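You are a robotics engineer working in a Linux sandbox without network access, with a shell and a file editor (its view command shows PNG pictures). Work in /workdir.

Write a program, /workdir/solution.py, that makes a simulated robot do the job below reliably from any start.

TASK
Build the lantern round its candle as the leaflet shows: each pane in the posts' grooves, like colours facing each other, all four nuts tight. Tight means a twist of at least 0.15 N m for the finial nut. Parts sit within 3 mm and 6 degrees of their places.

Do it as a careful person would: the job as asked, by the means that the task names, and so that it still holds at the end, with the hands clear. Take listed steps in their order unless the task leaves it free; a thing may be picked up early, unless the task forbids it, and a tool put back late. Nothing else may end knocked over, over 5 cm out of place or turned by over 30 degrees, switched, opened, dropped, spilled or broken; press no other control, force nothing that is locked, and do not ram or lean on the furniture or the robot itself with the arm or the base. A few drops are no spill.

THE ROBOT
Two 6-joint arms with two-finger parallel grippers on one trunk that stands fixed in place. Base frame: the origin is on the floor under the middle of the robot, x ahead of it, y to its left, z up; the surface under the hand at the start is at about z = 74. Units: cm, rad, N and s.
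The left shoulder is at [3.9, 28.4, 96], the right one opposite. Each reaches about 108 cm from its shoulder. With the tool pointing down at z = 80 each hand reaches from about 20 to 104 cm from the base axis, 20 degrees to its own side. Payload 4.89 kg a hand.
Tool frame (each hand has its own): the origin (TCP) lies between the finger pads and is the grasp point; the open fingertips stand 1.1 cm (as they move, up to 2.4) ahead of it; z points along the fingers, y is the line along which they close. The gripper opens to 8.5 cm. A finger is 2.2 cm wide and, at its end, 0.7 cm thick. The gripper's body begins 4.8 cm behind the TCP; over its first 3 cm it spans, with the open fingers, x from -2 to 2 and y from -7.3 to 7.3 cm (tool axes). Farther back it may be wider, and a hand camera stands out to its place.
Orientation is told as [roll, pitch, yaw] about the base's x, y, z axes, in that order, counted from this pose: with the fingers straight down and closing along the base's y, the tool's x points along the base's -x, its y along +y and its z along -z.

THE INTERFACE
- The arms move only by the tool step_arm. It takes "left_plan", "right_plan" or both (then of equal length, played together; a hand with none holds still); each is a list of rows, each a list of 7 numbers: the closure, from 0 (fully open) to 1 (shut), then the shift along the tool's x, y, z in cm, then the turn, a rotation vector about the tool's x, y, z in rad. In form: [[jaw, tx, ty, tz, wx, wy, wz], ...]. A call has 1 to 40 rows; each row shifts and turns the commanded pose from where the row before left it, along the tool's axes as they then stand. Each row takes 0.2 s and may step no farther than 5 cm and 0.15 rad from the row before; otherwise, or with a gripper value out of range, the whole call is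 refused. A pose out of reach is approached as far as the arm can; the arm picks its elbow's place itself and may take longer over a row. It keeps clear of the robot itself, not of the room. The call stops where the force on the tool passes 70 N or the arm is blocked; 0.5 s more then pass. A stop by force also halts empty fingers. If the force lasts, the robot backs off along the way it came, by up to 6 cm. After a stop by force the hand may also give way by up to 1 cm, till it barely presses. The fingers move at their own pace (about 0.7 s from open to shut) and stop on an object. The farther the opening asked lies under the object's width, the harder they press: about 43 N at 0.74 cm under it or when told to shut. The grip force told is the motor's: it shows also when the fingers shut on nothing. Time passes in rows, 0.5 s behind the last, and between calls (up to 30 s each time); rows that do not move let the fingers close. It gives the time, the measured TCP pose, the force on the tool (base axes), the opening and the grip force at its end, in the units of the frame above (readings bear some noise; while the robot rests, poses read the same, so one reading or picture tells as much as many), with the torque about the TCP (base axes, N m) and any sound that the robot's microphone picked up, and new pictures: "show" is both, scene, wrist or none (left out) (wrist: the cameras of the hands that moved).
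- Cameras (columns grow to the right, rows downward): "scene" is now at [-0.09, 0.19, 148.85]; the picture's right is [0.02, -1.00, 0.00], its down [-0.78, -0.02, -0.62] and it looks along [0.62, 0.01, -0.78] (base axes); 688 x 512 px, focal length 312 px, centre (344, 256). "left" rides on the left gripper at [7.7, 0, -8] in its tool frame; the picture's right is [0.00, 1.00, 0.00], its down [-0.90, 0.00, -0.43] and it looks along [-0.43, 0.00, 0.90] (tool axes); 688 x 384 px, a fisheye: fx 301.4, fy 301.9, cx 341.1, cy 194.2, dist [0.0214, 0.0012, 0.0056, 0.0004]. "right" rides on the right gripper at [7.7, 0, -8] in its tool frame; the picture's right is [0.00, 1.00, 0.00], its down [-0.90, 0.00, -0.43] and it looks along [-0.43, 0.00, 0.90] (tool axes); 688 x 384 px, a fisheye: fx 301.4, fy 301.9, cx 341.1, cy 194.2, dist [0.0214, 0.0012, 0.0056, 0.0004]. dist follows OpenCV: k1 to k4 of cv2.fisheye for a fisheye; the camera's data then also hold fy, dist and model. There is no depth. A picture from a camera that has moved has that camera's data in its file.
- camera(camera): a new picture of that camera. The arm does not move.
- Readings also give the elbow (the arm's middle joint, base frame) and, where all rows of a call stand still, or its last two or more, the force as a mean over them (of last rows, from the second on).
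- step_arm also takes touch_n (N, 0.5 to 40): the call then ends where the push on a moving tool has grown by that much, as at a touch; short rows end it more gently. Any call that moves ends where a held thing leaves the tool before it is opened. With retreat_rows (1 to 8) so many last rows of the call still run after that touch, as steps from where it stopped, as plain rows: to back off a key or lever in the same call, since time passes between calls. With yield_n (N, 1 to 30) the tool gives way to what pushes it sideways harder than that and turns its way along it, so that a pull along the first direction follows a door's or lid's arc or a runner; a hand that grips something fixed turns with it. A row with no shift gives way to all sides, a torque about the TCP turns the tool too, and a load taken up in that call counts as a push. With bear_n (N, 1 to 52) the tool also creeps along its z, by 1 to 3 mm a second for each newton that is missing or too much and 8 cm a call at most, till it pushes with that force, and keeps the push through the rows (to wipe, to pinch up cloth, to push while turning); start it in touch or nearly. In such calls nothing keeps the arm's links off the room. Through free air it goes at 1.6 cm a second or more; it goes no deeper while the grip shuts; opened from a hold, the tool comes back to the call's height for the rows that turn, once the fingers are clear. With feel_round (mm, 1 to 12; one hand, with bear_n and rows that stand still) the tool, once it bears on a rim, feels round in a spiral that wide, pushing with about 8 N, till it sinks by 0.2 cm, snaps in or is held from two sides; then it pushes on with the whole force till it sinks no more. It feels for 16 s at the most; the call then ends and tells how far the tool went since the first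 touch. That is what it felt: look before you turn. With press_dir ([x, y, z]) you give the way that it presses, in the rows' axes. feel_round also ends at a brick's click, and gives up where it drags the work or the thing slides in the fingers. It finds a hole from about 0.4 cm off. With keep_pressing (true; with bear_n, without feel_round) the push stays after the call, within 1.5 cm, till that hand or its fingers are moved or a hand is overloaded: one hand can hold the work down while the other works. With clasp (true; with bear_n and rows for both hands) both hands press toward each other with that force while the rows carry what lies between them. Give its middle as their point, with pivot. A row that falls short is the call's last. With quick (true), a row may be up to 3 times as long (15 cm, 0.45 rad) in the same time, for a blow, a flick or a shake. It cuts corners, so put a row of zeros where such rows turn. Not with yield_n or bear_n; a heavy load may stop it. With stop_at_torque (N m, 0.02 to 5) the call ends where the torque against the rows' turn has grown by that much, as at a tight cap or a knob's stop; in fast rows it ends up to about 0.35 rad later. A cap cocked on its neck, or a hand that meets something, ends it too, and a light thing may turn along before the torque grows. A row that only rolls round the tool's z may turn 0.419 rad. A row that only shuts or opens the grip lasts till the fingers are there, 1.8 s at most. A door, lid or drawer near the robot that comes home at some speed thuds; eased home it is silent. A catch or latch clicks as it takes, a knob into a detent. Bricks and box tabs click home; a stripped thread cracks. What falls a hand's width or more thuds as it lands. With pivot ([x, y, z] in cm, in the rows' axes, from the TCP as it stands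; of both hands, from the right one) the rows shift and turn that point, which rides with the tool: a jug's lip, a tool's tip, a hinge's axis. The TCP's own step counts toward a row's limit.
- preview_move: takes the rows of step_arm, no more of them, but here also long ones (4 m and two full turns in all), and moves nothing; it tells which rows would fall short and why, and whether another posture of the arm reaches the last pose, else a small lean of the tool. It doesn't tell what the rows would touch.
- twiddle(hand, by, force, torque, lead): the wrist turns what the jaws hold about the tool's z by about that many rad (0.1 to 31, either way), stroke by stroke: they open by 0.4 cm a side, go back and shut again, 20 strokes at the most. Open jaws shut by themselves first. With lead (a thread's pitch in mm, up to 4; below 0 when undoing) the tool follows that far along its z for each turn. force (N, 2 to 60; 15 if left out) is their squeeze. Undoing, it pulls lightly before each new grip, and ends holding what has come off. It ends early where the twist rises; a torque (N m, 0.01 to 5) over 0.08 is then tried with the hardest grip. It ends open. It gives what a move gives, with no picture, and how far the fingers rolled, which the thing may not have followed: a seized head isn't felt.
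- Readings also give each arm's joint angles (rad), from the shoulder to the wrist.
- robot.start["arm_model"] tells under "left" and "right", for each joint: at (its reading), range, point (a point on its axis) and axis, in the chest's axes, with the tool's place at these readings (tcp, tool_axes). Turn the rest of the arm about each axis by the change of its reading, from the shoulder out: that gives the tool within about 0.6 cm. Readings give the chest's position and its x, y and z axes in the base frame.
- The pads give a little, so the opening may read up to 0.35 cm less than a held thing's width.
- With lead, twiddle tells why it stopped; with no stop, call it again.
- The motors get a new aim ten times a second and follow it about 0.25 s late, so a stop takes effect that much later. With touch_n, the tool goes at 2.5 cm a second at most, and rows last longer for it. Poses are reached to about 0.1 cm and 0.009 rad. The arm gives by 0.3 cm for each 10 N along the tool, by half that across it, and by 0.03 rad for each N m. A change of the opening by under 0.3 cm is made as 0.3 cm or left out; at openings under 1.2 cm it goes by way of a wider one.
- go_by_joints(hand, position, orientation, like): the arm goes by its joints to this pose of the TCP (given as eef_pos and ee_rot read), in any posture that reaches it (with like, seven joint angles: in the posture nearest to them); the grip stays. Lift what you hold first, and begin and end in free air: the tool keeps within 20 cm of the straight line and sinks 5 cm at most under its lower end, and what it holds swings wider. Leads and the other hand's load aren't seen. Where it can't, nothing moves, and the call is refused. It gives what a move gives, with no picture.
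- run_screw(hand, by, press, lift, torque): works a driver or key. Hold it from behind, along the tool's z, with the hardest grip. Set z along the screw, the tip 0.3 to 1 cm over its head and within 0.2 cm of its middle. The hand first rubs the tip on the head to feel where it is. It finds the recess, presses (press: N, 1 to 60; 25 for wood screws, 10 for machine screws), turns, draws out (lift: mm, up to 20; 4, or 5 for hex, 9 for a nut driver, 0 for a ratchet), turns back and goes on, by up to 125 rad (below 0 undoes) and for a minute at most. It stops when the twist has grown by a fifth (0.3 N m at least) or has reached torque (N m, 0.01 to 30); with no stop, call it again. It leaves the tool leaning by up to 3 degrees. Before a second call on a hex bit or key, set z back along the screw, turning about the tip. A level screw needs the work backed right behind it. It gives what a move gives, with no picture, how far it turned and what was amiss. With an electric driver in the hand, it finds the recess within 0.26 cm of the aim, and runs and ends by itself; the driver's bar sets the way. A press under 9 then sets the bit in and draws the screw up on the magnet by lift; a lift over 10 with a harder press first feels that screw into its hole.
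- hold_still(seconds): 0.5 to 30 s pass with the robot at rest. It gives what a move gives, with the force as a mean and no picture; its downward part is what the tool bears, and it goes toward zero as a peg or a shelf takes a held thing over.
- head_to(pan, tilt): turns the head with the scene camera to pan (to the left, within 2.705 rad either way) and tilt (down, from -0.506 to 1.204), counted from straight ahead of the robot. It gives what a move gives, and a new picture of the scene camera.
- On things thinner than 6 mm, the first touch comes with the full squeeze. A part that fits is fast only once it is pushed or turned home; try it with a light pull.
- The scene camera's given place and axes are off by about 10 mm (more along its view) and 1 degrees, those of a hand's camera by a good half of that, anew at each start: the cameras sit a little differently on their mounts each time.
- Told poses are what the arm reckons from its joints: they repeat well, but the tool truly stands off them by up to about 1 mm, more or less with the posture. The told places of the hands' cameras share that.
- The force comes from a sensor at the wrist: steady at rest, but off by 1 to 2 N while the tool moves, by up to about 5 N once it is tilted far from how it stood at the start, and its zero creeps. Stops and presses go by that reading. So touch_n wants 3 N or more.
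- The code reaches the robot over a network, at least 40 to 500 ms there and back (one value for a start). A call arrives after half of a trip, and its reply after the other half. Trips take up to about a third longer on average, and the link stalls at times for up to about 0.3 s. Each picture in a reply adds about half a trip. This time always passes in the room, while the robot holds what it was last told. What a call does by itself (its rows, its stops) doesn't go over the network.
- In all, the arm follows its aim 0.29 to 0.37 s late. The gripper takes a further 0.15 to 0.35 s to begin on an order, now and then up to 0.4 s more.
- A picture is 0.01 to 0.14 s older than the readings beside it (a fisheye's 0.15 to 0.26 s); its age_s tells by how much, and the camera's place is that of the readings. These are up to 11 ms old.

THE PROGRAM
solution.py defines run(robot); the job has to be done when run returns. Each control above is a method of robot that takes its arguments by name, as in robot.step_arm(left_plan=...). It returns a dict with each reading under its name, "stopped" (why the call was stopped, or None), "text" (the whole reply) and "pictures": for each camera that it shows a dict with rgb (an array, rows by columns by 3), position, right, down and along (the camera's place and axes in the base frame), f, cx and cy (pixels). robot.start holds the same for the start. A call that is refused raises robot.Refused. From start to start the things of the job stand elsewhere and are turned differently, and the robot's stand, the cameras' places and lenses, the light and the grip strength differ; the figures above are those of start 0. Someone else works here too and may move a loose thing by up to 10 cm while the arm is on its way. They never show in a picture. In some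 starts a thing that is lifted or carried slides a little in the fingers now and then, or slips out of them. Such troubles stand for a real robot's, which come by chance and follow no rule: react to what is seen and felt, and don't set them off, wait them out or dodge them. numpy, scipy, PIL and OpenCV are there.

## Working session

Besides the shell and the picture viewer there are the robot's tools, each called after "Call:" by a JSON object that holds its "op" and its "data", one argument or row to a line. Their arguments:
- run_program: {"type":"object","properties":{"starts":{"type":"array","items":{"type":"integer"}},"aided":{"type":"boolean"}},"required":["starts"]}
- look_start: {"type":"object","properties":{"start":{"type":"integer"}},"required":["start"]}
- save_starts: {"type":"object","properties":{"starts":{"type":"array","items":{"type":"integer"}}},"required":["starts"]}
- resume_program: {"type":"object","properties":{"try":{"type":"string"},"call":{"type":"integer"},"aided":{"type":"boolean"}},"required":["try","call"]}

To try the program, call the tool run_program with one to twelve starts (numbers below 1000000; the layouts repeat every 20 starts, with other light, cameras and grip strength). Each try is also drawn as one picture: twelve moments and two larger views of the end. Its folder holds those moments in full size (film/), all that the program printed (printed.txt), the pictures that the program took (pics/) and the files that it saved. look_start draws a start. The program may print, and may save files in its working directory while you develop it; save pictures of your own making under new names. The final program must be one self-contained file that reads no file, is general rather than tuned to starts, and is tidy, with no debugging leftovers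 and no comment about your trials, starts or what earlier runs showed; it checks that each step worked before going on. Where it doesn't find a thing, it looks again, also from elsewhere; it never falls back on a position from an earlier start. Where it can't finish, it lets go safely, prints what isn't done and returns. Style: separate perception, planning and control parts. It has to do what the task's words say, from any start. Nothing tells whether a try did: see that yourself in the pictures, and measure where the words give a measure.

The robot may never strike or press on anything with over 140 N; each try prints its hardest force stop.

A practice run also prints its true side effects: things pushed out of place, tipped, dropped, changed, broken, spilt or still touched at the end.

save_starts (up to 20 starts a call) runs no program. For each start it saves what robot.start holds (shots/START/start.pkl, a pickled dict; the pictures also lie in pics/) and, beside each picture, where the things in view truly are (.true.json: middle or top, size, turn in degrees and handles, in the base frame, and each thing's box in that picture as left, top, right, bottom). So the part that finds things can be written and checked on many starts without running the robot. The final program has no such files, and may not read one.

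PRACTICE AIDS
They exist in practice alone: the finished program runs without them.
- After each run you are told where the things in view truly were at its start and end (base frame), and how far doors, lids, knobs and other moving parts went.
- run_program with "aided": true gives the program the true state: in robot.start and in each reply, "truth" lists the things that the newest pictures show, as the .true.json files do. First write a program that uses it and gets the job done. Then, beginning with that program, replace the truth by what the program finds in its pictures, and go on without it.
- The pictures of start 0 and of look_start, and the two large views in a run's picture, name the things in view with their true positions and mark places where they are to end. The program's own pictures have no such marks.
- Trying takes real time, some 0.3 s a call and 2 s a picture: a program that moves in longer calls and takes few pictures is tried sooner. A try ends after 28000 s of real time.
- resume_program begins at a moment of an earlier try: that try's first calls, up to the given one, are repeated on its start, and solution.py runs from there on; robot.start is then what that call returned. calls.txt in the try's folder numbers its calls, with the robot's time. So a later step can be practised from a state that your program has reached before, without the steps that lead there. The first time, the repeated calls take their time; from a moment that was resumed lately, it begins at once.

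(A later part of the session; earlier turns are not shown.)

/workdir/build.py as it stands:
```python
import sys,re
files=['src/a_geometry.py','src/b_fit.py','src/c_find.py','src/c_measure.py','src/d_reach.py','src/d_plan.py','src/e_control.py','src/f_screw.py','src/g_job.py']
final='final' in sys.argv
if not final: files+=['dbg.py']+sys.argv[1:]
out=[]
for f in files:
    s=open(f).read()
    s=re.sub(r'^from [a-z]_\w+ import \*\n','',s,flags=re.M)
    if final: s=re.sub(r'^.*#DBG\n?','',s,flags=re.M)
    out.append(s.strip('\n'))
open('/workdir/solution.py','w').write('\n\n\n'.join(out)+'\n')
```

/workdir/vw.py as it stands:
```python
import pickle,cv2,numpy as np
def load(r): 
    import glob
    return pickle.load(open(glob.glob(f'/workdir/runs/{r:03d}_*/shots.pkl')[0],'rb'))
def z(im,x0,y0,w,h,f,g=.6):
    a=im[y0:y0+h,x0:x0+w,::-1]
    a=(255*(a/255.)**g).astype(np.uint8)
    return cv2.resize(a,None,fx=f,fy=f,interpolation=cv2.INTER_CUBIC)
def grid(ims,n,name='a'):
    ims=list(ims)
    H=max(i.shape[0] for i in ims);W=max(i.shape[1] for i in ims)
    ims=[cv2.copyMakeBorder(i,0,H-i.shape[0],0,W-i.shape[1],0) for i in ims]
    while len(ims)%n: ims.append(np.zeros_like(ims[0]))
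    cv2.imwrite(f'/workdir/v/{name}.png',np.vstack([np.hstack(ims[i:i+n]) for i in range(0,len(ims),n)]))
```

```bash
cd /workdir && cat src/b_fit.py ov.py
```

```text
from a_geometry import *
# =============================================================================
# Perception: cameras and the fitting of edge models
# =============================================================================

IMAGE_CIRCLE = 330


class View:
    """A picture of a hand's fisheye camera, with the poses of tool and camera."""

    def __init__(self, picture, tcp, mount, opening):
        self.rgb = picture["rgb"].astype(np.float32)
        self.focal = np.array([picture["f"], picture["fy"]])
        self.centre = np.array([picture["cx"], picture["cy"]])
        self.dist = picture["dist"]
        left, _, right = np.linalg.svd(np.column_stack([picture[k] for k in ("right", "down", "along")]))
        self.tool = pose(tcp, left @ right @ NOMINAL_MOUNT[:3, :3].T)
        self.camera = self.tool @ mount
        self.opening = opening
        self.load = []              # solids in the hand that block the view
        self.wood = None            # the table's tint in this camera

    @property
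    def eye(self):
        return self.camera[:3, 3]

    def _bend(self, angle):
        return 1 + sum(k * angle ** (2 * n + 2) for n, k in enumerate(self.dist))

    def pixels(self, local):
        """Where points, given in the camera's frame, show in the picture."""
        radius = np.maximum(np.hypot(local[..., 0], local[..., 1]), 1e-9)
        angle = np.minimum(np.arctan2(radius, local[..., 2]), 1.6)
        return local[..., :2] * (angle * self._bend(angle) / radius)[..., None] * self.focal + self.centre

    def project(self, points):
        return self.pixels(carry_points(inverse(self.camera), points))

    def rays(self, pixels):
        flat = (np.asarray(pixels, float) - self.centre) / self.focal
        bent = angle = np.maximum(np.linalg.norm(flat, axis=-1), 1e-9)
        for _ in range(6):
            angle = bent / self._bend(np.minimum(angle, 1.4))
        local = np.concatenate([flat * (np.sin(angle) / bent)[..., None], np.cos(angle)[..., None]], -1)
        return local @ self.camera[:3, :3].T

    def sees(self, points):
        """Which points are in the picture and not behind the hand's own fingers or load."""
        pixels, (rows, columns) = self.project(points), self.rgb.shape[:2]
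        seen = ((pixels > 4) & (pixels < [columns - 4, rows - 4])).all(-1)
        seen &= np.linalg.norm(pixels - self.centre, axis=-1) < IMAGE_CIRCLE
        back = inverse(self.tool)
        eye, ends = carry_points(back, self.eye), carry_points(back, points)
        for middle, half in hand_boxes(self.opening):
            seen &= ~crosses_box(eye - middle, ends - middle, half + 0.06)
        for solid in self.load:
            seen &= ~solid.hides(self.eye, points)
        return seen

    def colours(self, pixels):
        return resample(self.rgb, pixels)


def resample(image, pixels):
    grid = np.asarray(pixels, np.float32).reshape(len(pixels), -1, 2)
    values = cv2.remap(image, grid, None, cv2.INTER_CUBIC, borderMode=cv2.BORDER_REPLICATE)
    return values.reshape(np.shape(pixels)[:-1] + image.shape[2:])


GAMMA = 2.2

# How an edge's inner side differs from its outer side, as a direction in RGB.
ANY = np.zeros(3)
DARKER = -np.array([0.75, 0.6, 0.28])
BRASSY = np.array([0.75, 0.55, -0.37])
LESS_BLUE = np.array([0.3, 0.0, -0.95])
PALER = np.array([0.1, 0.4, 0.9])
AMBER = np.array([0.7, 0.0, -0.7])
VIOLET = np.array([0.2, -0.8, 0.57])


class Edges:
    """Points along a part's edges: place, direction, outward side, contrast and name of each."""

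    def __init__(self):
        self.rows, self.names = np.zeros((0, 4, 3)), np.zeros(0, "U8")

    def add(self, name, points, along, outward, contrast):
        self.rows = np.concatenate([self.rows, np.stack(np.broadcast_arrays(points, along, outward, contrast), 1)])
        self.names = np.concatenate([self.names, [name] * len(points)])

    def line(self, name, start, end, outward, contrast, spacing, margin=0.12):
        start, end = np.array(start, float), np.array(end, float)
        length = np.linalg.norm(end - start)
        steps = np.linspace(margin, length - margin, max(2, round(length / spacing)))[:, None]
        along = (end - start) / length
        self.add(name, start + steps * along, along, np.array(outward, float), contrast)

    def circle(self, name, middle, radius, contrast, count, eye=None, facing=None):
        """With facing 1 or -1, only the arc that is turned to the eye or away from it."""
        angles = np.linspace(0, 2 * np.pi, count, endpoint=False)
        outward = np.stack([np.cos(angles), np.sin(angles), 0 * angles], 1)
        if facing:
            outward = outward[facing * (outward @ (eye - middle) - radius) > 0]
        self.add(name, middle + radius * outward, np.cross([0, 0, 1], outward), outward, contrast)

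    def flanks(self, name, radius, low, high, eye, contrast, spacing):
        """The two outlines of an upright cylinder."""
        distance = np.hypot(*eye[:2])
        if distance > 1.5 * radius:
            for side in (-1, 1):
                angle = np.arctan2(eye[1], eye[0]) + side * np.arccos(radius / distance)
                out = np.array([np.cos(angle), np.sin(angle), 0])
                self.line(name, radius * out + [0, 0, low], radius * out + [0, 0, high], out, contrast, spacing)


def box_sides(half_x, half_y):
    """For each side of an upright box: its normal, its direction, its distance and its half length."""
    for quarter in range(4):
        axes = rotation([0, 0, quarter * QUARTER])
        depth, half = (half_x, half_y) if quarter % 2 == 0 else (half_y, half_x)
        yield axes[:, 0], axes[:, 1], depth, half


def box_flanks(edges, half_x, half_y, low, high, eye, contrast, spacing):
    """The upright edges of a box that bound it against what lies behind."""
    for x in (-half_x, half_x):
        for y in (-half_y, half_y):
            if ((eye[0] - x) * x > 0) != ((eye[1] - y) * y > 0):
                out = np.cross([0, 0, 1], eye - [x, y, 0])
                out *= np.sign(out @ [x, y, 0]) / np.linalg.norm(out)
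                edges.line("flank", [x, y, low], [x, y, high], out, contrast, spacing)


def base_edges(eye):
    edges = Edges()
    for out, along, depth, half in box_sides(BASE_HALF, BASE_HALF):
        if eye @ out < depth + 0.3:
            middle = out * depth + UP * BASE_RIM
            edges.line("plate", middle - along * half, middle + along * half, out, DARKER, 0.55, 0.6)
    edges.circle("ring", UP * RING_TOP, RING_OUTER, BRASSY, 48, eye, -1)
    edges.circle("ring", UP * RING_TOP, RING_INNER, -BRASSY, 48, eye, 1)
    return edges


def candle_edges(eye):
    edges = Edges()
    edges.circle("top", UP * CANDLE_HEIGHT, CANDLE_RADIUS, PALER, 48, eye, -1)
    edges.circle("brim", UP * CANDLE_HEIGHT, CANDLE_RADIUS, ANY, 48, eye, 1)
    edges.flanks("flank", CANDLE_RADIUS, 1.0, CANDLE_HEIGHT, eye, ANY, 0.4)
    return edges


def post_edges(eye):
    edges = Edges()
    edges.circle("bore", UP * POST_HEIGHT, BORE_RADIUS, DARKER, 20)
    for out, along, depth, half in box_sides(POST_HALF, POST_HALF):
        for side in (-1, 1):
            start, end = out * depth + side * along * 0.2, out * depth + side * along * half
            edges.line("top", start + UP * POST_HEIGHT, end + UP * POST_HEIGHT, out, ANY, 0.16)
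            if eye @ out > depth + 1:
                edges.line("foot", start, end, out, ANY, 0.16)
    box_flanks(edges, POST_HALF, POST_HALF, 0.2, POST_HEIGHT - 0.2, eye, ANY, 0.45)
    return edges


def pane_edges(eye, tint):
    edges = Edges()
    for out, along, depth, half in box_sides(PANE_HALF - PANE_BEVEL, PANE_SKIN):
        start, end = out * depth - along * half, out * depth + along * half
        name, spacing, margin = ("side", 0.4, 0.2) if half > 1 else ("end", 0.02, 0.12)
        faces_eye = eye @ out > depth + 0.5
        edges.line(name, start + UP * PANE_HEIGHT, end + UP * PANE_HEIGHT, out, ANY if faces_eye else tint, spacing, margin)
        if faces_eye:
            edges.line(name, start, end, out, tint, spacing, margin)
    box_flanks(edges, PANE_HALF, PANE_SKIN, 0.2, PANE_HEIGHT - 0.2, eye, tint, 0.5)
    return edges


def roof_edges(eye):
    edges = Edges()
    for out, along, depth, half in box_sides(ROOF_HALF, ROOF_HALF):
        middle = out * depth + UP * (ROOF_PLATE if eye @ out < depth else 0)
        edges.line("plate", middle - along * half, middle + along * half, out, DARKER, 0.45, 0.4)
    edges.circle("dome", UP * DOME_BRIM, DOME_RADIUS, -DARKER, 48, eye, 1)
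    edges.circle("knob", UP * KNOB_BRIM, KNOB_RADIUS, BRASSY, 32, eye, -1)
    return edges


def nut_edges(eye):
    edges = Edges()
    edges.circle("foot", UP * 0, NUT_RADIUS, LESS_BLUE, 60, eye, 1)
    edges.circle("collar", UP * NUT_COLLAR, NUT_RADIUS, LESS_BLUE, 60, eye, -1)
    return edges


def find_steps(view, pixels, normals, contrasts, reach):
    """For each pixel, the offset along its normal to the nearest fitting step in colour, and its strength."""
    offsets = np.arange(-reach - 2, reach + 2.01, 0.25)
    sideways = normals[:, ::-1] * [-1, 1]
    grid = (pixels[:, None, None] + offsets[:, None, None] * normals[:, None, None]
            + np.array([-1.2, 0, 1.2])[:, None] * sideways[:, None, None])
    profiles = np.maximum(view.colours(grid).mean(2), 0) + 1
    if reach < 2:                                   # a lens blurs light, not pixel values
        level = profiles.mean(1, keepdims=True)
        profiles = level * (profiles / level) ** GAMMA / GAMMA
    fall = -4 * gaussian_filter1d(profiles, 2.8, axis=1, order=1, mode="nearest")
    slope = np.where(contrasts.any(1)[:, None], np.einsum("nsc,nc->ns", fall, contrasts),
                     np.linalg.norm(fall, axis=2))
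    peaks = (slope >= np.roll(slope, 1, 1)) & (slope > np.roll(slope, -1, 1)) & (np.abs(offsets) <= reach)
    merit = np.sqrt(np.maximum(slope, 0)) * peaks * np.exp(-0.5 * (offsets / (reach + 0.5)) ** 2)
    rows, best = np.arange(len(pixels)), np.clip(merit.argmax(1), 2, len(offsets) - 3)
    before, top, after = (slope[rows, best + step] for step in (-2, 0, 2))
    fine = np.clip(0.5 * (before - after) / np.minimum(before - 2 * top + after, -1e-6), -1, 1)
    return offsets[best] + 0.5 * fine, np.where(merit[rows, best] > 0, top, 0)


@dataclass
class Fit:
    """A fitted pose, and for each point that was in view its edge's name and whether it was met."""
    pose: np.ndarray
    mount_step: np.ndarray
    names: np.ndarray
    met: np.ndarray

    def share(self, *names):
        chosen = np.isin(self.names, names) if names else np.ones(len(self.met), bool)
        return float(self.met[chosen].mean()) if chosen.sum() >= 2 else 0.0


def match_edges(view, camera, place, model, reach, hidden):
    """Model points with the pixels at which their edges show, the edges' normals and their strength."""
    local = inverse(camera) @ place
    edges = model(inverse(local)[:3, 3])
    world = carry_points(place, edges.rows[:, 0])
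    keep = view.sees(world)
    if hidden:
        keep &= ~hidden(view, world)
    points, along, outward, contrasts = edges.rows[keep].transpose(1, 0, 2)
    if not len(points):
        return points, np.zeros((0, 2)), np.zeros((0, 2)), np.zeros(0), edges.names[keep]
    pixels, ahead, outside = (view.pixels(carry_points(local, points + 0.01 * way)) for way in (0, along, outward))
    normals = (ahead - pixels)[:, ::-1] * [-1, 1]
    normals *= np.where(((outside - pixels) * normals).sum(1) < 0, -1, 1)[:, None]
    normals /= np.linalg.norm(normals, axis=1, keepdims=True) + 1e-12
    offsets, strength = find_steps(view, pixels, normals, contrasts, reach)
    return points, pixels + offsets[:, None] * normals, normals, strength, edges.names[keep]


def fit_edges(views, model, start, spread, reaches=(6, 3, 1.5, 1.5), mount_spread=(0,) * 6, hidden=None,
              pivot=(0, 0, 0)):
    """Moves a model from its start pose until its edges lie on those in the views.

    spread tells how far each shift and turn about the pivot may be off (0 holds it);
    mount_spread does the same for the camera on its hand.
    """
    spread = np.array([*spread, *mount_spread], float)
    free, step = np.flatnonzero(spread), np.zeros(12)

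    def poses(step):
        place = nudged(start @ pose(pivot), step[:6]) @ inverse(pose(pivot))
        return place, [nudged(view.camera, step[6:]) for view in views]

    def misses(step):
        place, cameras = poses(step)
        return np.concatenate([
            ((view.pixels(carry_points(inverse(camera) @ place, points)) - pixels) * normals).sum(1)
            for view, camera, (points, pixels, normals, _, _) in zip(views, cameras, matches)])

    for reach in reaches:
        place, cameras = poses(step)
        matches = [match_edges(view, camera, place, model, reach, hidden) for view, camera in zip(views, cameras)]
        strength = np.concatenate([match[3] for match in matches])
        trust = np.clip((strength - 1.5) / 8, 0, 1) / 0.5 ** 2
        for softness in (0.6 * reach, 0.3 * reach, 0.25 * reach):
            miss = misses(step)
            slopes = np.stack([(misses(step + 1e-4 * np.eye(12)[n]) - miss) / 1e-4 for n in free], 1)
            weighted = slopes.T * trust / (1 + (miss / softness) ** 2)
            prior = 1 / spread[free] ** 2
            step[free] -= np.linalg.solve(weighted @ slopes + np.diag(prior), weighted @ miss + prior * step[free])
    met = (np.abs(misses(step)) < 0.9) & (strength > 2.5)
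    return Fit(poses(step)[0], step[6:], np.concatenate([match[4] for match in matches]), met)


def calibrate(views, base):
    """The base's pose and the camera's true mount, from one hand's views of the base."""
    fit = fit_edges(views, base_edges, base, (2, 2, 0.15, 0, 0, 0.1), (16, 10, 5, 2.5, 1.5, 1.5),
                    mount_spread=(0.6, 0.6, 0.6, 0.015, 0.015, 0.015))
    return fit, nudged(inverse(views[0].tool) @ views[0].camera, fit.mount_step)
import sys,glob,pickle
sys.path.insert(0,'/workdir/src')
from b_fit import *
from vw import grid
np.set_printoptions(precision=3,suppress=True,linewidth=170)
def P(T): return np.r_[T[:3,3],rotation_vector(T)]
def rdir(r): return glob.glob(f'/workdir/runs/{r:03d}_*')[0]
def lv(r,n):
    d=pickle.load(open(f'{rdir(r)}/view{n:03d}.pkl','rb')); v=View.__new__(View); v.load=[]; v.__dict__.update(d); v.rgb=v.rgb.astype(np.float32); return v
def show(v,box=None,f=3,fits=(),g=.6,at=None,size=(160,160)):
    if at is not None:
        c=v.project(np.array(at,float)); box=(int(np.clip(c[0]-size[0]/2,0,688-size[0])),int(np.clip(c[1]-size[1]/2,0,v.rgb.shape[0]-size[1])),*size)
    x0,y0,w,h=box or (0,0,688,v.rgb.shape[0])
    a=(255*(np.clip(v.rgb[y0:y0+h,x0:x0+w,::-1],0,255)/255.)**g).astype(np.uint8)
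    a=cv2.resize(a,None,fx=f,fy=f,interpolation=cv2.INTER_CUBIC)
    for model,T in fits:
        e=model(carry_points(inverse(T),v.eye)); W=carry_points(T,e.rows[:,0]); s=v.sees(W)
        for p,ok in zip(v.project(W),s):
            q=((p-[x0,y0]+.5)*f-.5)
            cv2.circle(a,(int(round(q[0])),int(round(q[1]))),1,(0,0,255) if ok else (255,128,0),-1)
    return a
```

```bash
cd /workdir && python3 build.py && python3 -c "import solution" && wc -l solution.py
```

```text
1643 solution.py
```

Call:
{"op": "run_program", "data": {
  "starts": [0]
}}

```text
start 0: the program ran to its end; ended at 1862 s after 837 calls; force stops 0; side effects: ln nut1 is still touched; picture: runs/018_start0/film.png
truly, at the start (base frame, cm): lantern candle middle [44.0, -25.2, 76.9], turned -9.0 degrees; grooved post middle [67.8, 24.4, 80.9], turned -53.0 degrees; grooved post middle [71.7, 19.1, 80.9], turned -53.0 degrees; grooved post middle [73.0, 28.4, 80.9], turned -53.0 degrees; grooved post middle [77.0, 23.1, 80.9], turned -53.0 degrees; amber pane middle [63.6, -19.3, 80.2], turned -1.0 degrees; violet pane middle [63.3, -31.3, 80.2], turned -1.0 degrees; amber pane middle [63.5, -23.3, 80.2], turned -1.0 degrees; violet pane middle [63.4, -27.3, 80.2], turned -1.0 degrees; lantern roof middle [46.1, 6.1, 76.1], turned 128.0 degrees; finial nut middle [65.9, 10.6, 75.1], turned 155.0 degrees; finial nut middle [72.5, -18.4, 75.1], turned -103.0 degrees; finial nut middle [53.9, -14.7, 75.1], turned -51.0 degrees; finial nut middle [44.5, -11.0, 75.1], turned -150.0 degrees; pane rack middle [63.5, -25.3, 75.7], turned -91.0 degrees; peg board middle [72.4, 23.7, 75.5], turned -53.0 degrees
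truly, at the end (base frame, cm): grooved post middle [71.2, 2.7, 80.7], turned 180.0 degrees; grooved post middle [60.8, 2.7, 80.7], turned -90.0 degrees; grooved post middle [60.8, -7.7, 80.7], turned 0.0 degrees; grooved post middle [71.2, -7.8, 80.7], turned 90.0 degrees; violet pane middle [66.0, -7.8, 80.6], turned 0.0 degrees; amber pane middle [60.8, -2.4, 80.6], turned -90.0 degrees; violet pane middle [66.0, 2.7, 80.6], turned 0.0 degrees; lantern roof middle [66.0, -2.5, 88.3], turned 90.0 degrees; finial nut middle [60.8, 2.7, 87.6], turned -27.0 degrees; finial nut middle [45.0, -50.0, 102.4], turned -113.0 degrees; finial nut middle [60.8, -7.7, 87.6], turned -145.0 degrees; finial nut middle [71.2, 2.7, 87.6], turned -14.0 degrees; pane rack middle [63.5, -25.3, 75.7], turned -91.0 degrees
2 -0.   ]
      lantern: 162 0.70 [-0.009 -0.004  0.002]
   [view 169 t=1639 line_up]      held nut: 0.69 0.83 [-0.025  0.012 -0.009 -0.001 -0.001 -0.   ] [-0.253 -0.001 -0.044 -0.001  0.085  0.   ]
   [view 170 t=1641 line_up]      held nut: 0.77 0.79 [ 0.007  0.01   0.01  -0.001  0.     0.   ] [ 0.028  0.009  0.063 -0.    -0.019 -0.006]
      nut touch [0.045 0.013 0.395]
      stroke 5.2 [71.72 -7.84 89.94] [-1.3  1.5  2.5] 0.0 2.43 None
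      pull False [71.81 -7.93 90.32] [-0.14  0.66 -0.64]
Trying again: the nut hasn't caught its thread.
      resurvey left 0.7938144329896907 [ 0.025  0.096  0.     0.     0.    -0.013]
      resurvey right 0.784452296819788 [-0.015  0.018  0.     0.     0.    -0.01 ]
board 0.84
rack 0.74
posts [0.0, 0.0, 0.0, 0.0]
pane amber 0.01 -0.5; pane amber 0.05 -0.5; pane amber 0.02 -0.8; pane amber 0.0 -0.5; candle 0.11; nut 0.32; 
      stock [('leaflet', 84.8, -3.5), ('board', 72.0, 23.5), ('rack', 63.8, -25.0)]
   [view 183 t=1735 line_up]      held nut: 0.74 0.81 [-0.035  0.024 -0.03  -0.001 -0.002 -0.   ] [ 0.076  0.026  0.025 -0.    -0.055  0.006]
      lantern: 166 0.70 [-0.017 -0.01   0.002]
   [view 184 t=1738 line_up]      held nut: 0.77 0.80 [-0.023 -0.002 -0.014 -0.    -0.001  0.   ] [-0.048  0.     0.022 -0.001  0.001  0.   ]
      nut touch [ 0.052 -0.025  0.421]
      stroke 5.2 [71.85 -7.97 90.02] [-0.2  0.3  0.4] -0.02 2.4 None
      pull False [71.85 -7.96 90.38] [-0.6   0.79 -0.59]
Trying again: the nut hasn't caught its thread.
      resurvey left 0.7457795431976166 [ 0.035  0.108  0.     0.     0.    -0.011]
      resurvey right 0.724172517552658 [ 0.001  0.032  0.     0.     0.    -0.007]
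board 0.83
rack 0.72
posts [0.0, 0.0, 0.0, 0.0]
pane amber 0.01 -0.8; pane amber 0.02 -0.8; pane amber 0.07 0.8; pane amber 0.02 0.8; candle 0.1; nut 0.54; nut 0.19; 
      stock [('leaflet', 84.8, -3.5), ('board', 72.2, 23.5), ('rack', 63.8, -25.2), ('nut', 73.5, -2.5)]
   [view 197 t=1834 line_up]      held nut: 0.71 0.81 [ 0.029  0.025  0.006 -0.001  0.    -0.   ] [ 0.222  0.02   0.116 -0.    -0.095 -0.006]
      lantern: 165 0.71 [-0.024 -0.017  0.002]
   [view 198 t=1837 line_up]      held nut: 0.77 0.80 [-0.028 -0.002 -0.014 -0.    -0.001  0.   ] [-0.042 -0.004  0.037 -0.    -0.009  0.   ]
      nut touch [-0.001 -0.031  0.408]
      stroke 5.2 [71.84 -8.01 90.01] [-0.5  0.3  2.5] -0.03 2.4 None
      pull False [71.93 -7.98 90.39] [-0.33  0.62 -0.55]
Stopping: the nut hasn't caught its thread. Not in place: nut.
```

```bash
cd /workdir && cut -c1-210 runs/018_start0/printed.txt | grep -v "^      stroke" | head -150
```

```text
base 0.75
roof 0.74
      calibration right 0.9720062208398134 [66.019 -2.518 74.042  0.     0.    -0.001] [-0.03   0.314 -0.73  -0.005 -0.004 -0.006]
      calibration left 0.9405705229793978 [65.96  -2.52  74.004  0.     0.     0.001] [-0.323  0.554  0.659 -0.009  0.008 -0.006]
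roof 0.79
board 0.78
rack 0.62
posts [0.72, 0.72, 0.85, 0.73]
pane violet 1.01 -0.4; pane violet 0.98 -0.1; pane amber 0.99 -0.1; pane amber 0.99 -0.7; candle 0.85; candle 0.16; nut 0.83; nut 0.81; nut 0.79; nut 0.77; nut 0.12; 
      stock [('leaflet', 84.8, -3.5), ('roof', 46.0, 6.0), ('board', 72.2, 23.5), ('rack', 63.8, -25.0), ('post', 73.0, 28.1), ('post', 67.6, 24.2), ('post', 71.5, 18.9), ('post', 76.9, 22.8), ('violet pane', 6
   [view 24 t=151 look_over]      standing candle: 0.87 0.83 [0.081 0.107 0.    0.    0.    0.   ]
   t=151.1 right candle from [ 44.081 -25.143] yaw -0.0 tilt 0.0 to [0.  0.  1.2]
   [view 25 t=157 pick_up]      standing candle: 0.70 0.58 [ 0.029 -0.038  0.     0.     0.     0.   ]
   [view 26 t=172 line_up]      held candle: 0.67 0.82 [-0.036  0.038 -0.024  0.002  0.003  0.   ] [-0.052  0.037  0.042  0.002  0.019  0.006]
      lantern: 61 0.79 [-0.026  0.029  0.007]
   [view 27 t=175 line_up]      held candle: 0.82 0.80 [ 0.002  0.036 -0.002  0.001 -0.    -0.   ] [ 0.003  0.036 -0.005  0.001 -0.001 -0.   ]
   [view 28 t=188 confirm]      standing candle: 0.96 0.84 [ 0.043 -0.031  0.     0.     0.     0.   ]
      seated [ 0.043 -0.031  0.     0.     0.     0.   ]
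   [view 29 t=208 look_over]      standing post: 1.00 0.91 [0.142 0.066 0.    0.    0.    0.02 ]
      grooves 0.34
   t=208.0 left post from [67.716 24.367] yaw -2.49 tilt 0.0 to [5.2 5.2 1.2]
   [view 30 t=216 pick_up]      standing post: 1.00 0.21 [0.002 0.003 0.    0.    0.    0.   ]
Looking again: the post isn't where it was seen.
      resurvey left 0.7873754152823921 [ 0.013 -0.03   0.     0.     0.    -0.004]
      resurvey right 0.7816901408450704 [ 0.001 -0.018  0.     0.     0.     0.003]
board 0.78
roof 0.78
rack 0.63
posts [0.71, 0.65, 0.73, 0.75]
pane violet 0.99 0.1; pane violet 0.98 0.2; pane amber 1.0 -0.4; pane amber 0.99 -0.2; candle 0.14; nut 0.82; nut 0.8; nut 0.79; nut 0.77; nut 0.1; 
      stock [('leaflet', 84.8, -3.5), ('board', 72.2, 23.5), ('roof', 46.2, 6.0), ('rack', 63.8, -25.2), ('post', 73.0, 28.1), ('post', 67.6, 24.2), ('post', 71.5, 18.9), ('post', 76.9, 22.8), ('violet pane', 6
   [view 43 t=290 look_over]      standing post: 0.97 0.89 [0.138 0.059 0.    0.    0.    0.017]
      grooves 0.34
   t=290.0 left post from [67.718 24.359] yaw -2.5 tilt 0.0 to [5.2 5.2 1.2]
   [view 44 t=296 pick_up]      standing post: 0.98 0.20 [-0.013  0.001  0.     0.     0.     0.001]
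Looking again: the post isn't where it was seen.
      resurvey left 0.829971181556196 [ 0.01   0.03   0.     0.     0.    -0.001]
      resurvey right 0.8194070080862533 [ 0.025 -0.022  0.     0.     0.    -0.002]
board 0.8
rack 0.66
roof 0.66
posts [0.89, 0.6, 0.72, 0.94]
pane violet 1.0 -0.4; pane violet 1.01 -0.4; pane amber 0.97 -0.3; pane amber 1.0 -0.1; candle 0.15; nut 0.84; nut 0.81; nut 0.81; nut 0.81; nut 0.1; 
      stock [('leaflet', 84.8, -3.5), ('board', 72.2, 23.5), ('rack', 63.8, -25.0), ('roof', 46.0, 6.0), ('post', 73.0, 28.1), ('post', 67.6, 24.2), ('post', 71.5, 18.9), ('post', 76.9, 22.8), ('violet pane', 6
   [view 57 t=377 look_over]      standing post: 0.98 0.84 [0.13  0.057 0.    0.    0.    0.008]
      grooves 0.31
   t=376.7 left post from [67.712 24.353] yaw -2.51 tilt 0.0 to [5.2 5.2 1.2]
   [view 58 t=383 pick_up]      standing post: 0.92 0.20 [-0.002  0.031  0.     0.     0.     0.004]
Looking again: the post isn't where it was seen.
      resurvey left 0.7597173144876325 [ 0.007  0.012  0.     0.     0.    -0.001]
      resurvey right 0.8181818181818182 [-0.005 -0.029  0.     0.     0.     0.001]
roof 0.78
board 0.78
rack 0.63
posts [0.69, 0.71, 0.83, 0.75]
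pane violet 1.01 -0.4; pane violet 0.97 -0.4; pane amber 0.99 -0.1; pane amber 0.99 -0.7; candle 0.15; nut 0.82; nut 0.81; nut 0.79; nut 0.78; nut 0.13; 
      stock [('leaflet', 84.8, -3.5), ('roof', 46.0, 6.0), ('board', 72.2, 23.5), ('rack', 63.8, -25.0), ('post', 73.0, 28.1), ('post', 67.6, 24.2), ('post', 71.5, 18.9), ('post', 76.9, 22.8), ('violet pane', 6
   [view 71 t=462 look_over]      standing post: 0.96 0.90 [0.156 0.103 0.    0.    0.    0.019]
      grooves 0.34
   t=462.3 left post from [67.707 24.405] yaw -2.49 tilt 0.0 to [5.2 5.2 1.2]
   [view 72 t=468 pick_up]      standing post: 0.96 0.21 [0.024 0.004 0.    0.    0.    0.001]
Looking again: the post isn't where it was seen.
      resurvey left 0.7641196013289037 [ 0.015 -0.023  0.     0.     0.    -0.003]
      resurvey right 0.7703180212014135 [-0.001 -0.005  0.     0.     0.     0.003]
board 0.78
roof 0.78
rack 0.63
posts [0.71, 0.63, 0.74, 0.78]
pane violet 1.0 0.2; pane violet 0.97 0.2; pane amber 0.98 -0.4; pane amber 1.0 -0.2; candle 0.15; nut 0.81; nut 0.81; nut 0.79; nut 0.78; nut 0.1; 
      stock [('leaflet', 84.8, -3.5), ('board', 72.0, 23.8), ('roof', 46.2, 6.0), ('rack', 63.8, -25.2), ('post', 72.7, 28.4), ('post', 67.4, 24.5), ('post', 71.3, 19.1), ('post', 76.6, 23.0), ('violet pane', 6
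   [view 85 t=545 look_over]      standing post: 0.98 0.94 [ 0.223 -0.285  0.     0.     0.     0.014]
      grooves 0.37
   t=544.7 left post from [67.738 24.38 ] yaw -0.93 tilt 0.0 to [5.2 5.2 1.2]
   [view 86 t=548 pick_up]      standing post: 0.97 0.94 [-0.03  -0.014  0.     0.     0.    -0.007]
   [view 87 t=564 line_up]      held post: 0.87 0.87 [-0.031 -0.006  0.013  0.004 -0.003 -0.   ] [-0.053 -0.005  0.039  0.004 -0.002 -0.   ]
      lantern: 64 0.92 [-0.048  0.006  0.001]
   [view 88 t=566 line_up]      held post: 0.87 0.83 [-0.008 -0.003  0.009  0.004 -0.    -0.001] [-0.016 -0.002  0.019  0.004  0.001 -0.001]
      lowered 6 0.017479683583729866 [ 0.8 -0.2  1.6]
   [view 89 t=589 confirm]      standing post: 0.74 0.79 [-0.044 -0.029  0.     0.     0.    -0.057]
      seated [-0.044 -0.029  0.     0.     0.    -0.057]
   [view 90 t=594 look_over]      standing post: 1.00 0.25 [ 0.31  -0.269  0.     0.     0.     0.02 ]
Looking again: the post isn't where it was seen.
      resurvey left 0.7345971563981043 [ 0.034  0.006  0.     0.     0.    -0.008]
      resurvey right 0.8078291814946619 [ 0.024 -0.027  0.     0.     0.    -0.002]
board 0.81
rack 0.66
roof 0.65
posts [0.93, 0.0, 0.75, 0.93]
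pane violet 1.01 -0.4; pane violet 1.01 -0.4; pane amber 0.97 -0.3; pane amber 1.0 -0.1; candle 0.14; nut 0.83; nut 0.82; nut 0.81; nut 0.79; nut 0.07; 
      stock [('leaflet', 84.8, -3.5), ('board', 72.2, 23.5), ('rack', 63.8, -25.0), ('roof', 46.0, 6.0), ('post', 73.0, 28.1), ('post', 71.5, 18.9), ('post', 76.9, 22.8), ('violet pane', 63.8, -31.4), ('violet 
   [view 103 t=674 look_over]      standing post: 0.94 0.95 [0.264 0.076 0.    0.    0.    0.014]
      grooves 0.41
   t=673.5 left post from [71.689 19.108] yaw 0.64 tilt 0.0 to [-5.2  5.2  1.2]
   [view 104 t=677 pick_up]      standing post: 0.99 0.96 [-0.002  0.031  0.     0.     0.     0.001]
   [view 105 t=694 line_up]      held post: 0.88 0.89 [ 0.014  0.015  0.046  0.004 -0.002 -0.001] [-0.132  0.019  0.167  0.004  0.009 -0.   ]
      lantern: 66 0.77 [ 0.039  0.038 -0.001]
   [view 106 t=696 line_up]      held post: 0.87 0.90 [-0.014  0.019  0.011  0.004  0.001 -0.001] [-0.14   0.021  0.115  0.004  0.011 -0.001]
      lowered 6 -0.037618987610628096 [ 1.7 -0.5  0.3]
   [view 107 t=714 confirm]      standing post: 0.86 0.82 [ 0.034 -0.073  0.     0.     0.     0.006]
      seated [ 0.034 -0.073  0.     0.     0.     0.006]
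   [view 108 t=720 look_over]      standing post: 0.97 0.70 [0.173 0.185 0.    0.    0.    0.014]
      grooves 0.3
   t=719.8 left post from [73.011 28.361] yaw -0.93 tilt 0.0 to [-5.2 -5.2  1.2]
   [view 109 t=723 pick_up]      standing post: 0.97 0.79 [ 0.012 -0.008  0.     0.     0.    -0.001]
   [view 110 t=738 line_up]      held post: 0.91 0.89 [-0.015 -0.012  0.035  0.001 -0.002  0.002] [-0.205 -0.012  0.202 -0.001  0.013  0.   ]
      lantern: 232 0.79 [ 0.007 -0.    -0.003]
   [view 111 t=740 line_up]      held post: 0.87 0.88 [-0.017 -0.012  0.015  0.     0.     0.001] [-0.2   -0.014  0.177 -0.001  0.014  0.   ]
      lowered 6 -0.011033192603719044 [1.2 0.4 0.6]
   [view 112 t=763 confirm]      standing post: 0.82 0.63 [-0.035 -0.023  0.     0.     0.    -0.012]
      seated [-0.035 -0.023  0.     0.     0.    -0.012]
   [view 113 t=770 look_over]      standing post: 1.00 0.83 [0.259 0.168 0.    0.    0.    0.017]
      grooves 0.75
   t=769.5 left post from [76.971 23.058] yaw -2.5 tilt 0.0 to [ 5.2 -5.2  1.2]
   [view 114 t=776 pick_up]      standing post: 0.92 0.37 [-0.002 -0.006  0.     0.     0.    -0.001]
   [view 115 t=791 line_up]      held post: 0.99 0.90 [ 0.01  -0.006  0.013  0.006 -0.004 -0.001] [-0.161  0.001  0.149  0.007  0.01  -0.001]
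      lantern: 412 0.88 [ 0.001 -0.013 -0.005]
   [view 116 t=794 line_up]      held post: 0.98 0.90 [ 0.005 -0.004 -0.005  0.007 -0.001 -0.001] [-0.17   0.003  0.134  0.007  0.013 -0.001]
      lowered 6 0.011153158058931467 [-0.14  0.62  6.22]
   [view 117 t=813 confirm]      standing post: 0.92 1.00 [-0.076  0.035  0.     0.     0.     0.001]
      seated [-0.076  0.035  0.     0.     0.     0.001]
   [view 118 t=826 look_over]      standing amber pane: 0.98 0.73 [-0.184 -0.181  0.     0.     0.    -0.028]
   t=826.4 right amber pane from [ 63.566 -19.281] yaw -0.03 tilt 0.0 to [ 5.2 -0.   1.2]
   [view 119 t=830 pick_up]      standing amber pane: 0.99 0.75 [-0.004  0.021  0.     0.     0.    -0.   ]
   [view 120 t=845 line_up]      held amber pane: 1.00 1.00 [-0.05   0.032  0.014  0.002 -0.011  0.001] [-0.144  0.034  0.272  0.002 -0.008  0.001]
      lantern: 463 0.86 [ 0.03  -0.01  -0.004]
   [view 121 t=848 line_up]      held amber pane: 1.00 0.99 [-0.009  0.033  0.009  0.002 -0.001  0.001] [-0.102  0.036  0.266  0.002  0.003  0.001]
      caught at 10.917721158958642 [0.5 0.2 1.4]
      felt round 3.3621631093798214 [ 0.218 -0.061  3.362  0.003 -0.028 -0.006] [0.31 0.41 0.37]
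      lowered 6 0.030815568557827078 [ 0.3 -0.1  1. ]
   [view 122 t=873 confirm]      standing amber pane: 1.00 0.76 [-0.    -0.038  0.     0.     0.    -0.006]
      seated [-0.    -0.038  0.     0.     0.    -0.006]
   [view 123 t=880 look_over]      standing amber pane: 1.00 0.71 [-0.268  0.02   0.     0.     0.    -0.027]
   t=879.8 right amber pane from [ 63.482 -23.28 ] yaw -0.03 tilt 0.0 to [-5.2  0.   1.2]
   [view 124 t=884 pick_up]      standing amber pane: 0.97 0.70 [-0.002  0.004  0.     0.     0.    -0.   ]
   [view 125 t=898 line_up]      held amber pane: 1.00 1.00 [-0.023  0.034  0.025  0.002 -0.012  0.001] [-0.111  0.035  0.272  0.002 -0.009  0.001]
      lantern: 427 0.81 [-0.021 -0.009 -0.001]
   [view 126 t=901 line_up]      held amber pane: 1.00 1.00 [-0.004  0.034  0.012  0.002 -0.001  0.001] [-0.106  0.036  0.301  0.002  0.004  0.001]
      lowered 6 -0.07581625061412467 [0.1 0.8 0.9]
   [view 127 t=923 confirm]      standing amber pane: 1.00 0.71 [-0.     0.02   0.     0.     0.     0.002]
      seated [ 0.   -0.02  0.   -0.   -0.   -3.14]
   [view 128 t=929 look_over]      standing violet pane: 0.97 1.01 [-0.358  0.128  0.     0.     0.    -0.027]
   t=929.3 right violet pane from [ 63.392 -27.272] yaw -0.03 tilt 0.0 to [0.  5.2 1.2]
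   [view 129 t=933 pick_up]      standing violet pane: 0.91 1.00 [ 0.011 -0.01   0.     0.     0.     0.002]
   [view 130 t=949 line_up]      held violet pane: 0.96 0.98 [-0.012  0.038  0.028  0.001 -0.013 -0.001] [-0.097  0.036  0.258  0.001 -0.011  0.   ]
      lantern: 413 0.76 [ 0.03   0.071 -0.006]
   [view 131 t=951 line_up]      held violet pane: 0.99 0.99 [-0.005  0.035  0.012  0.001 -0.003  0.   ] [-0.096  0.039  0.26   0.002 -0.    -0.   ]
      lowered 6 -0.01811379149839354 [0.6 0.3 0.8]
   [view 132 t=970 confirm]      standing violet pane: 1.00 1.00 [-0.     0.035  0.     0.     0.     0.001]
      seated [-0.     0.035  0.     0.     0.     0.001]
   [view 133 t=976 look_over]      standing violet pane: 0.99 1.01 [-0.463  0.1    0.     0.     0.    -0.027]
```

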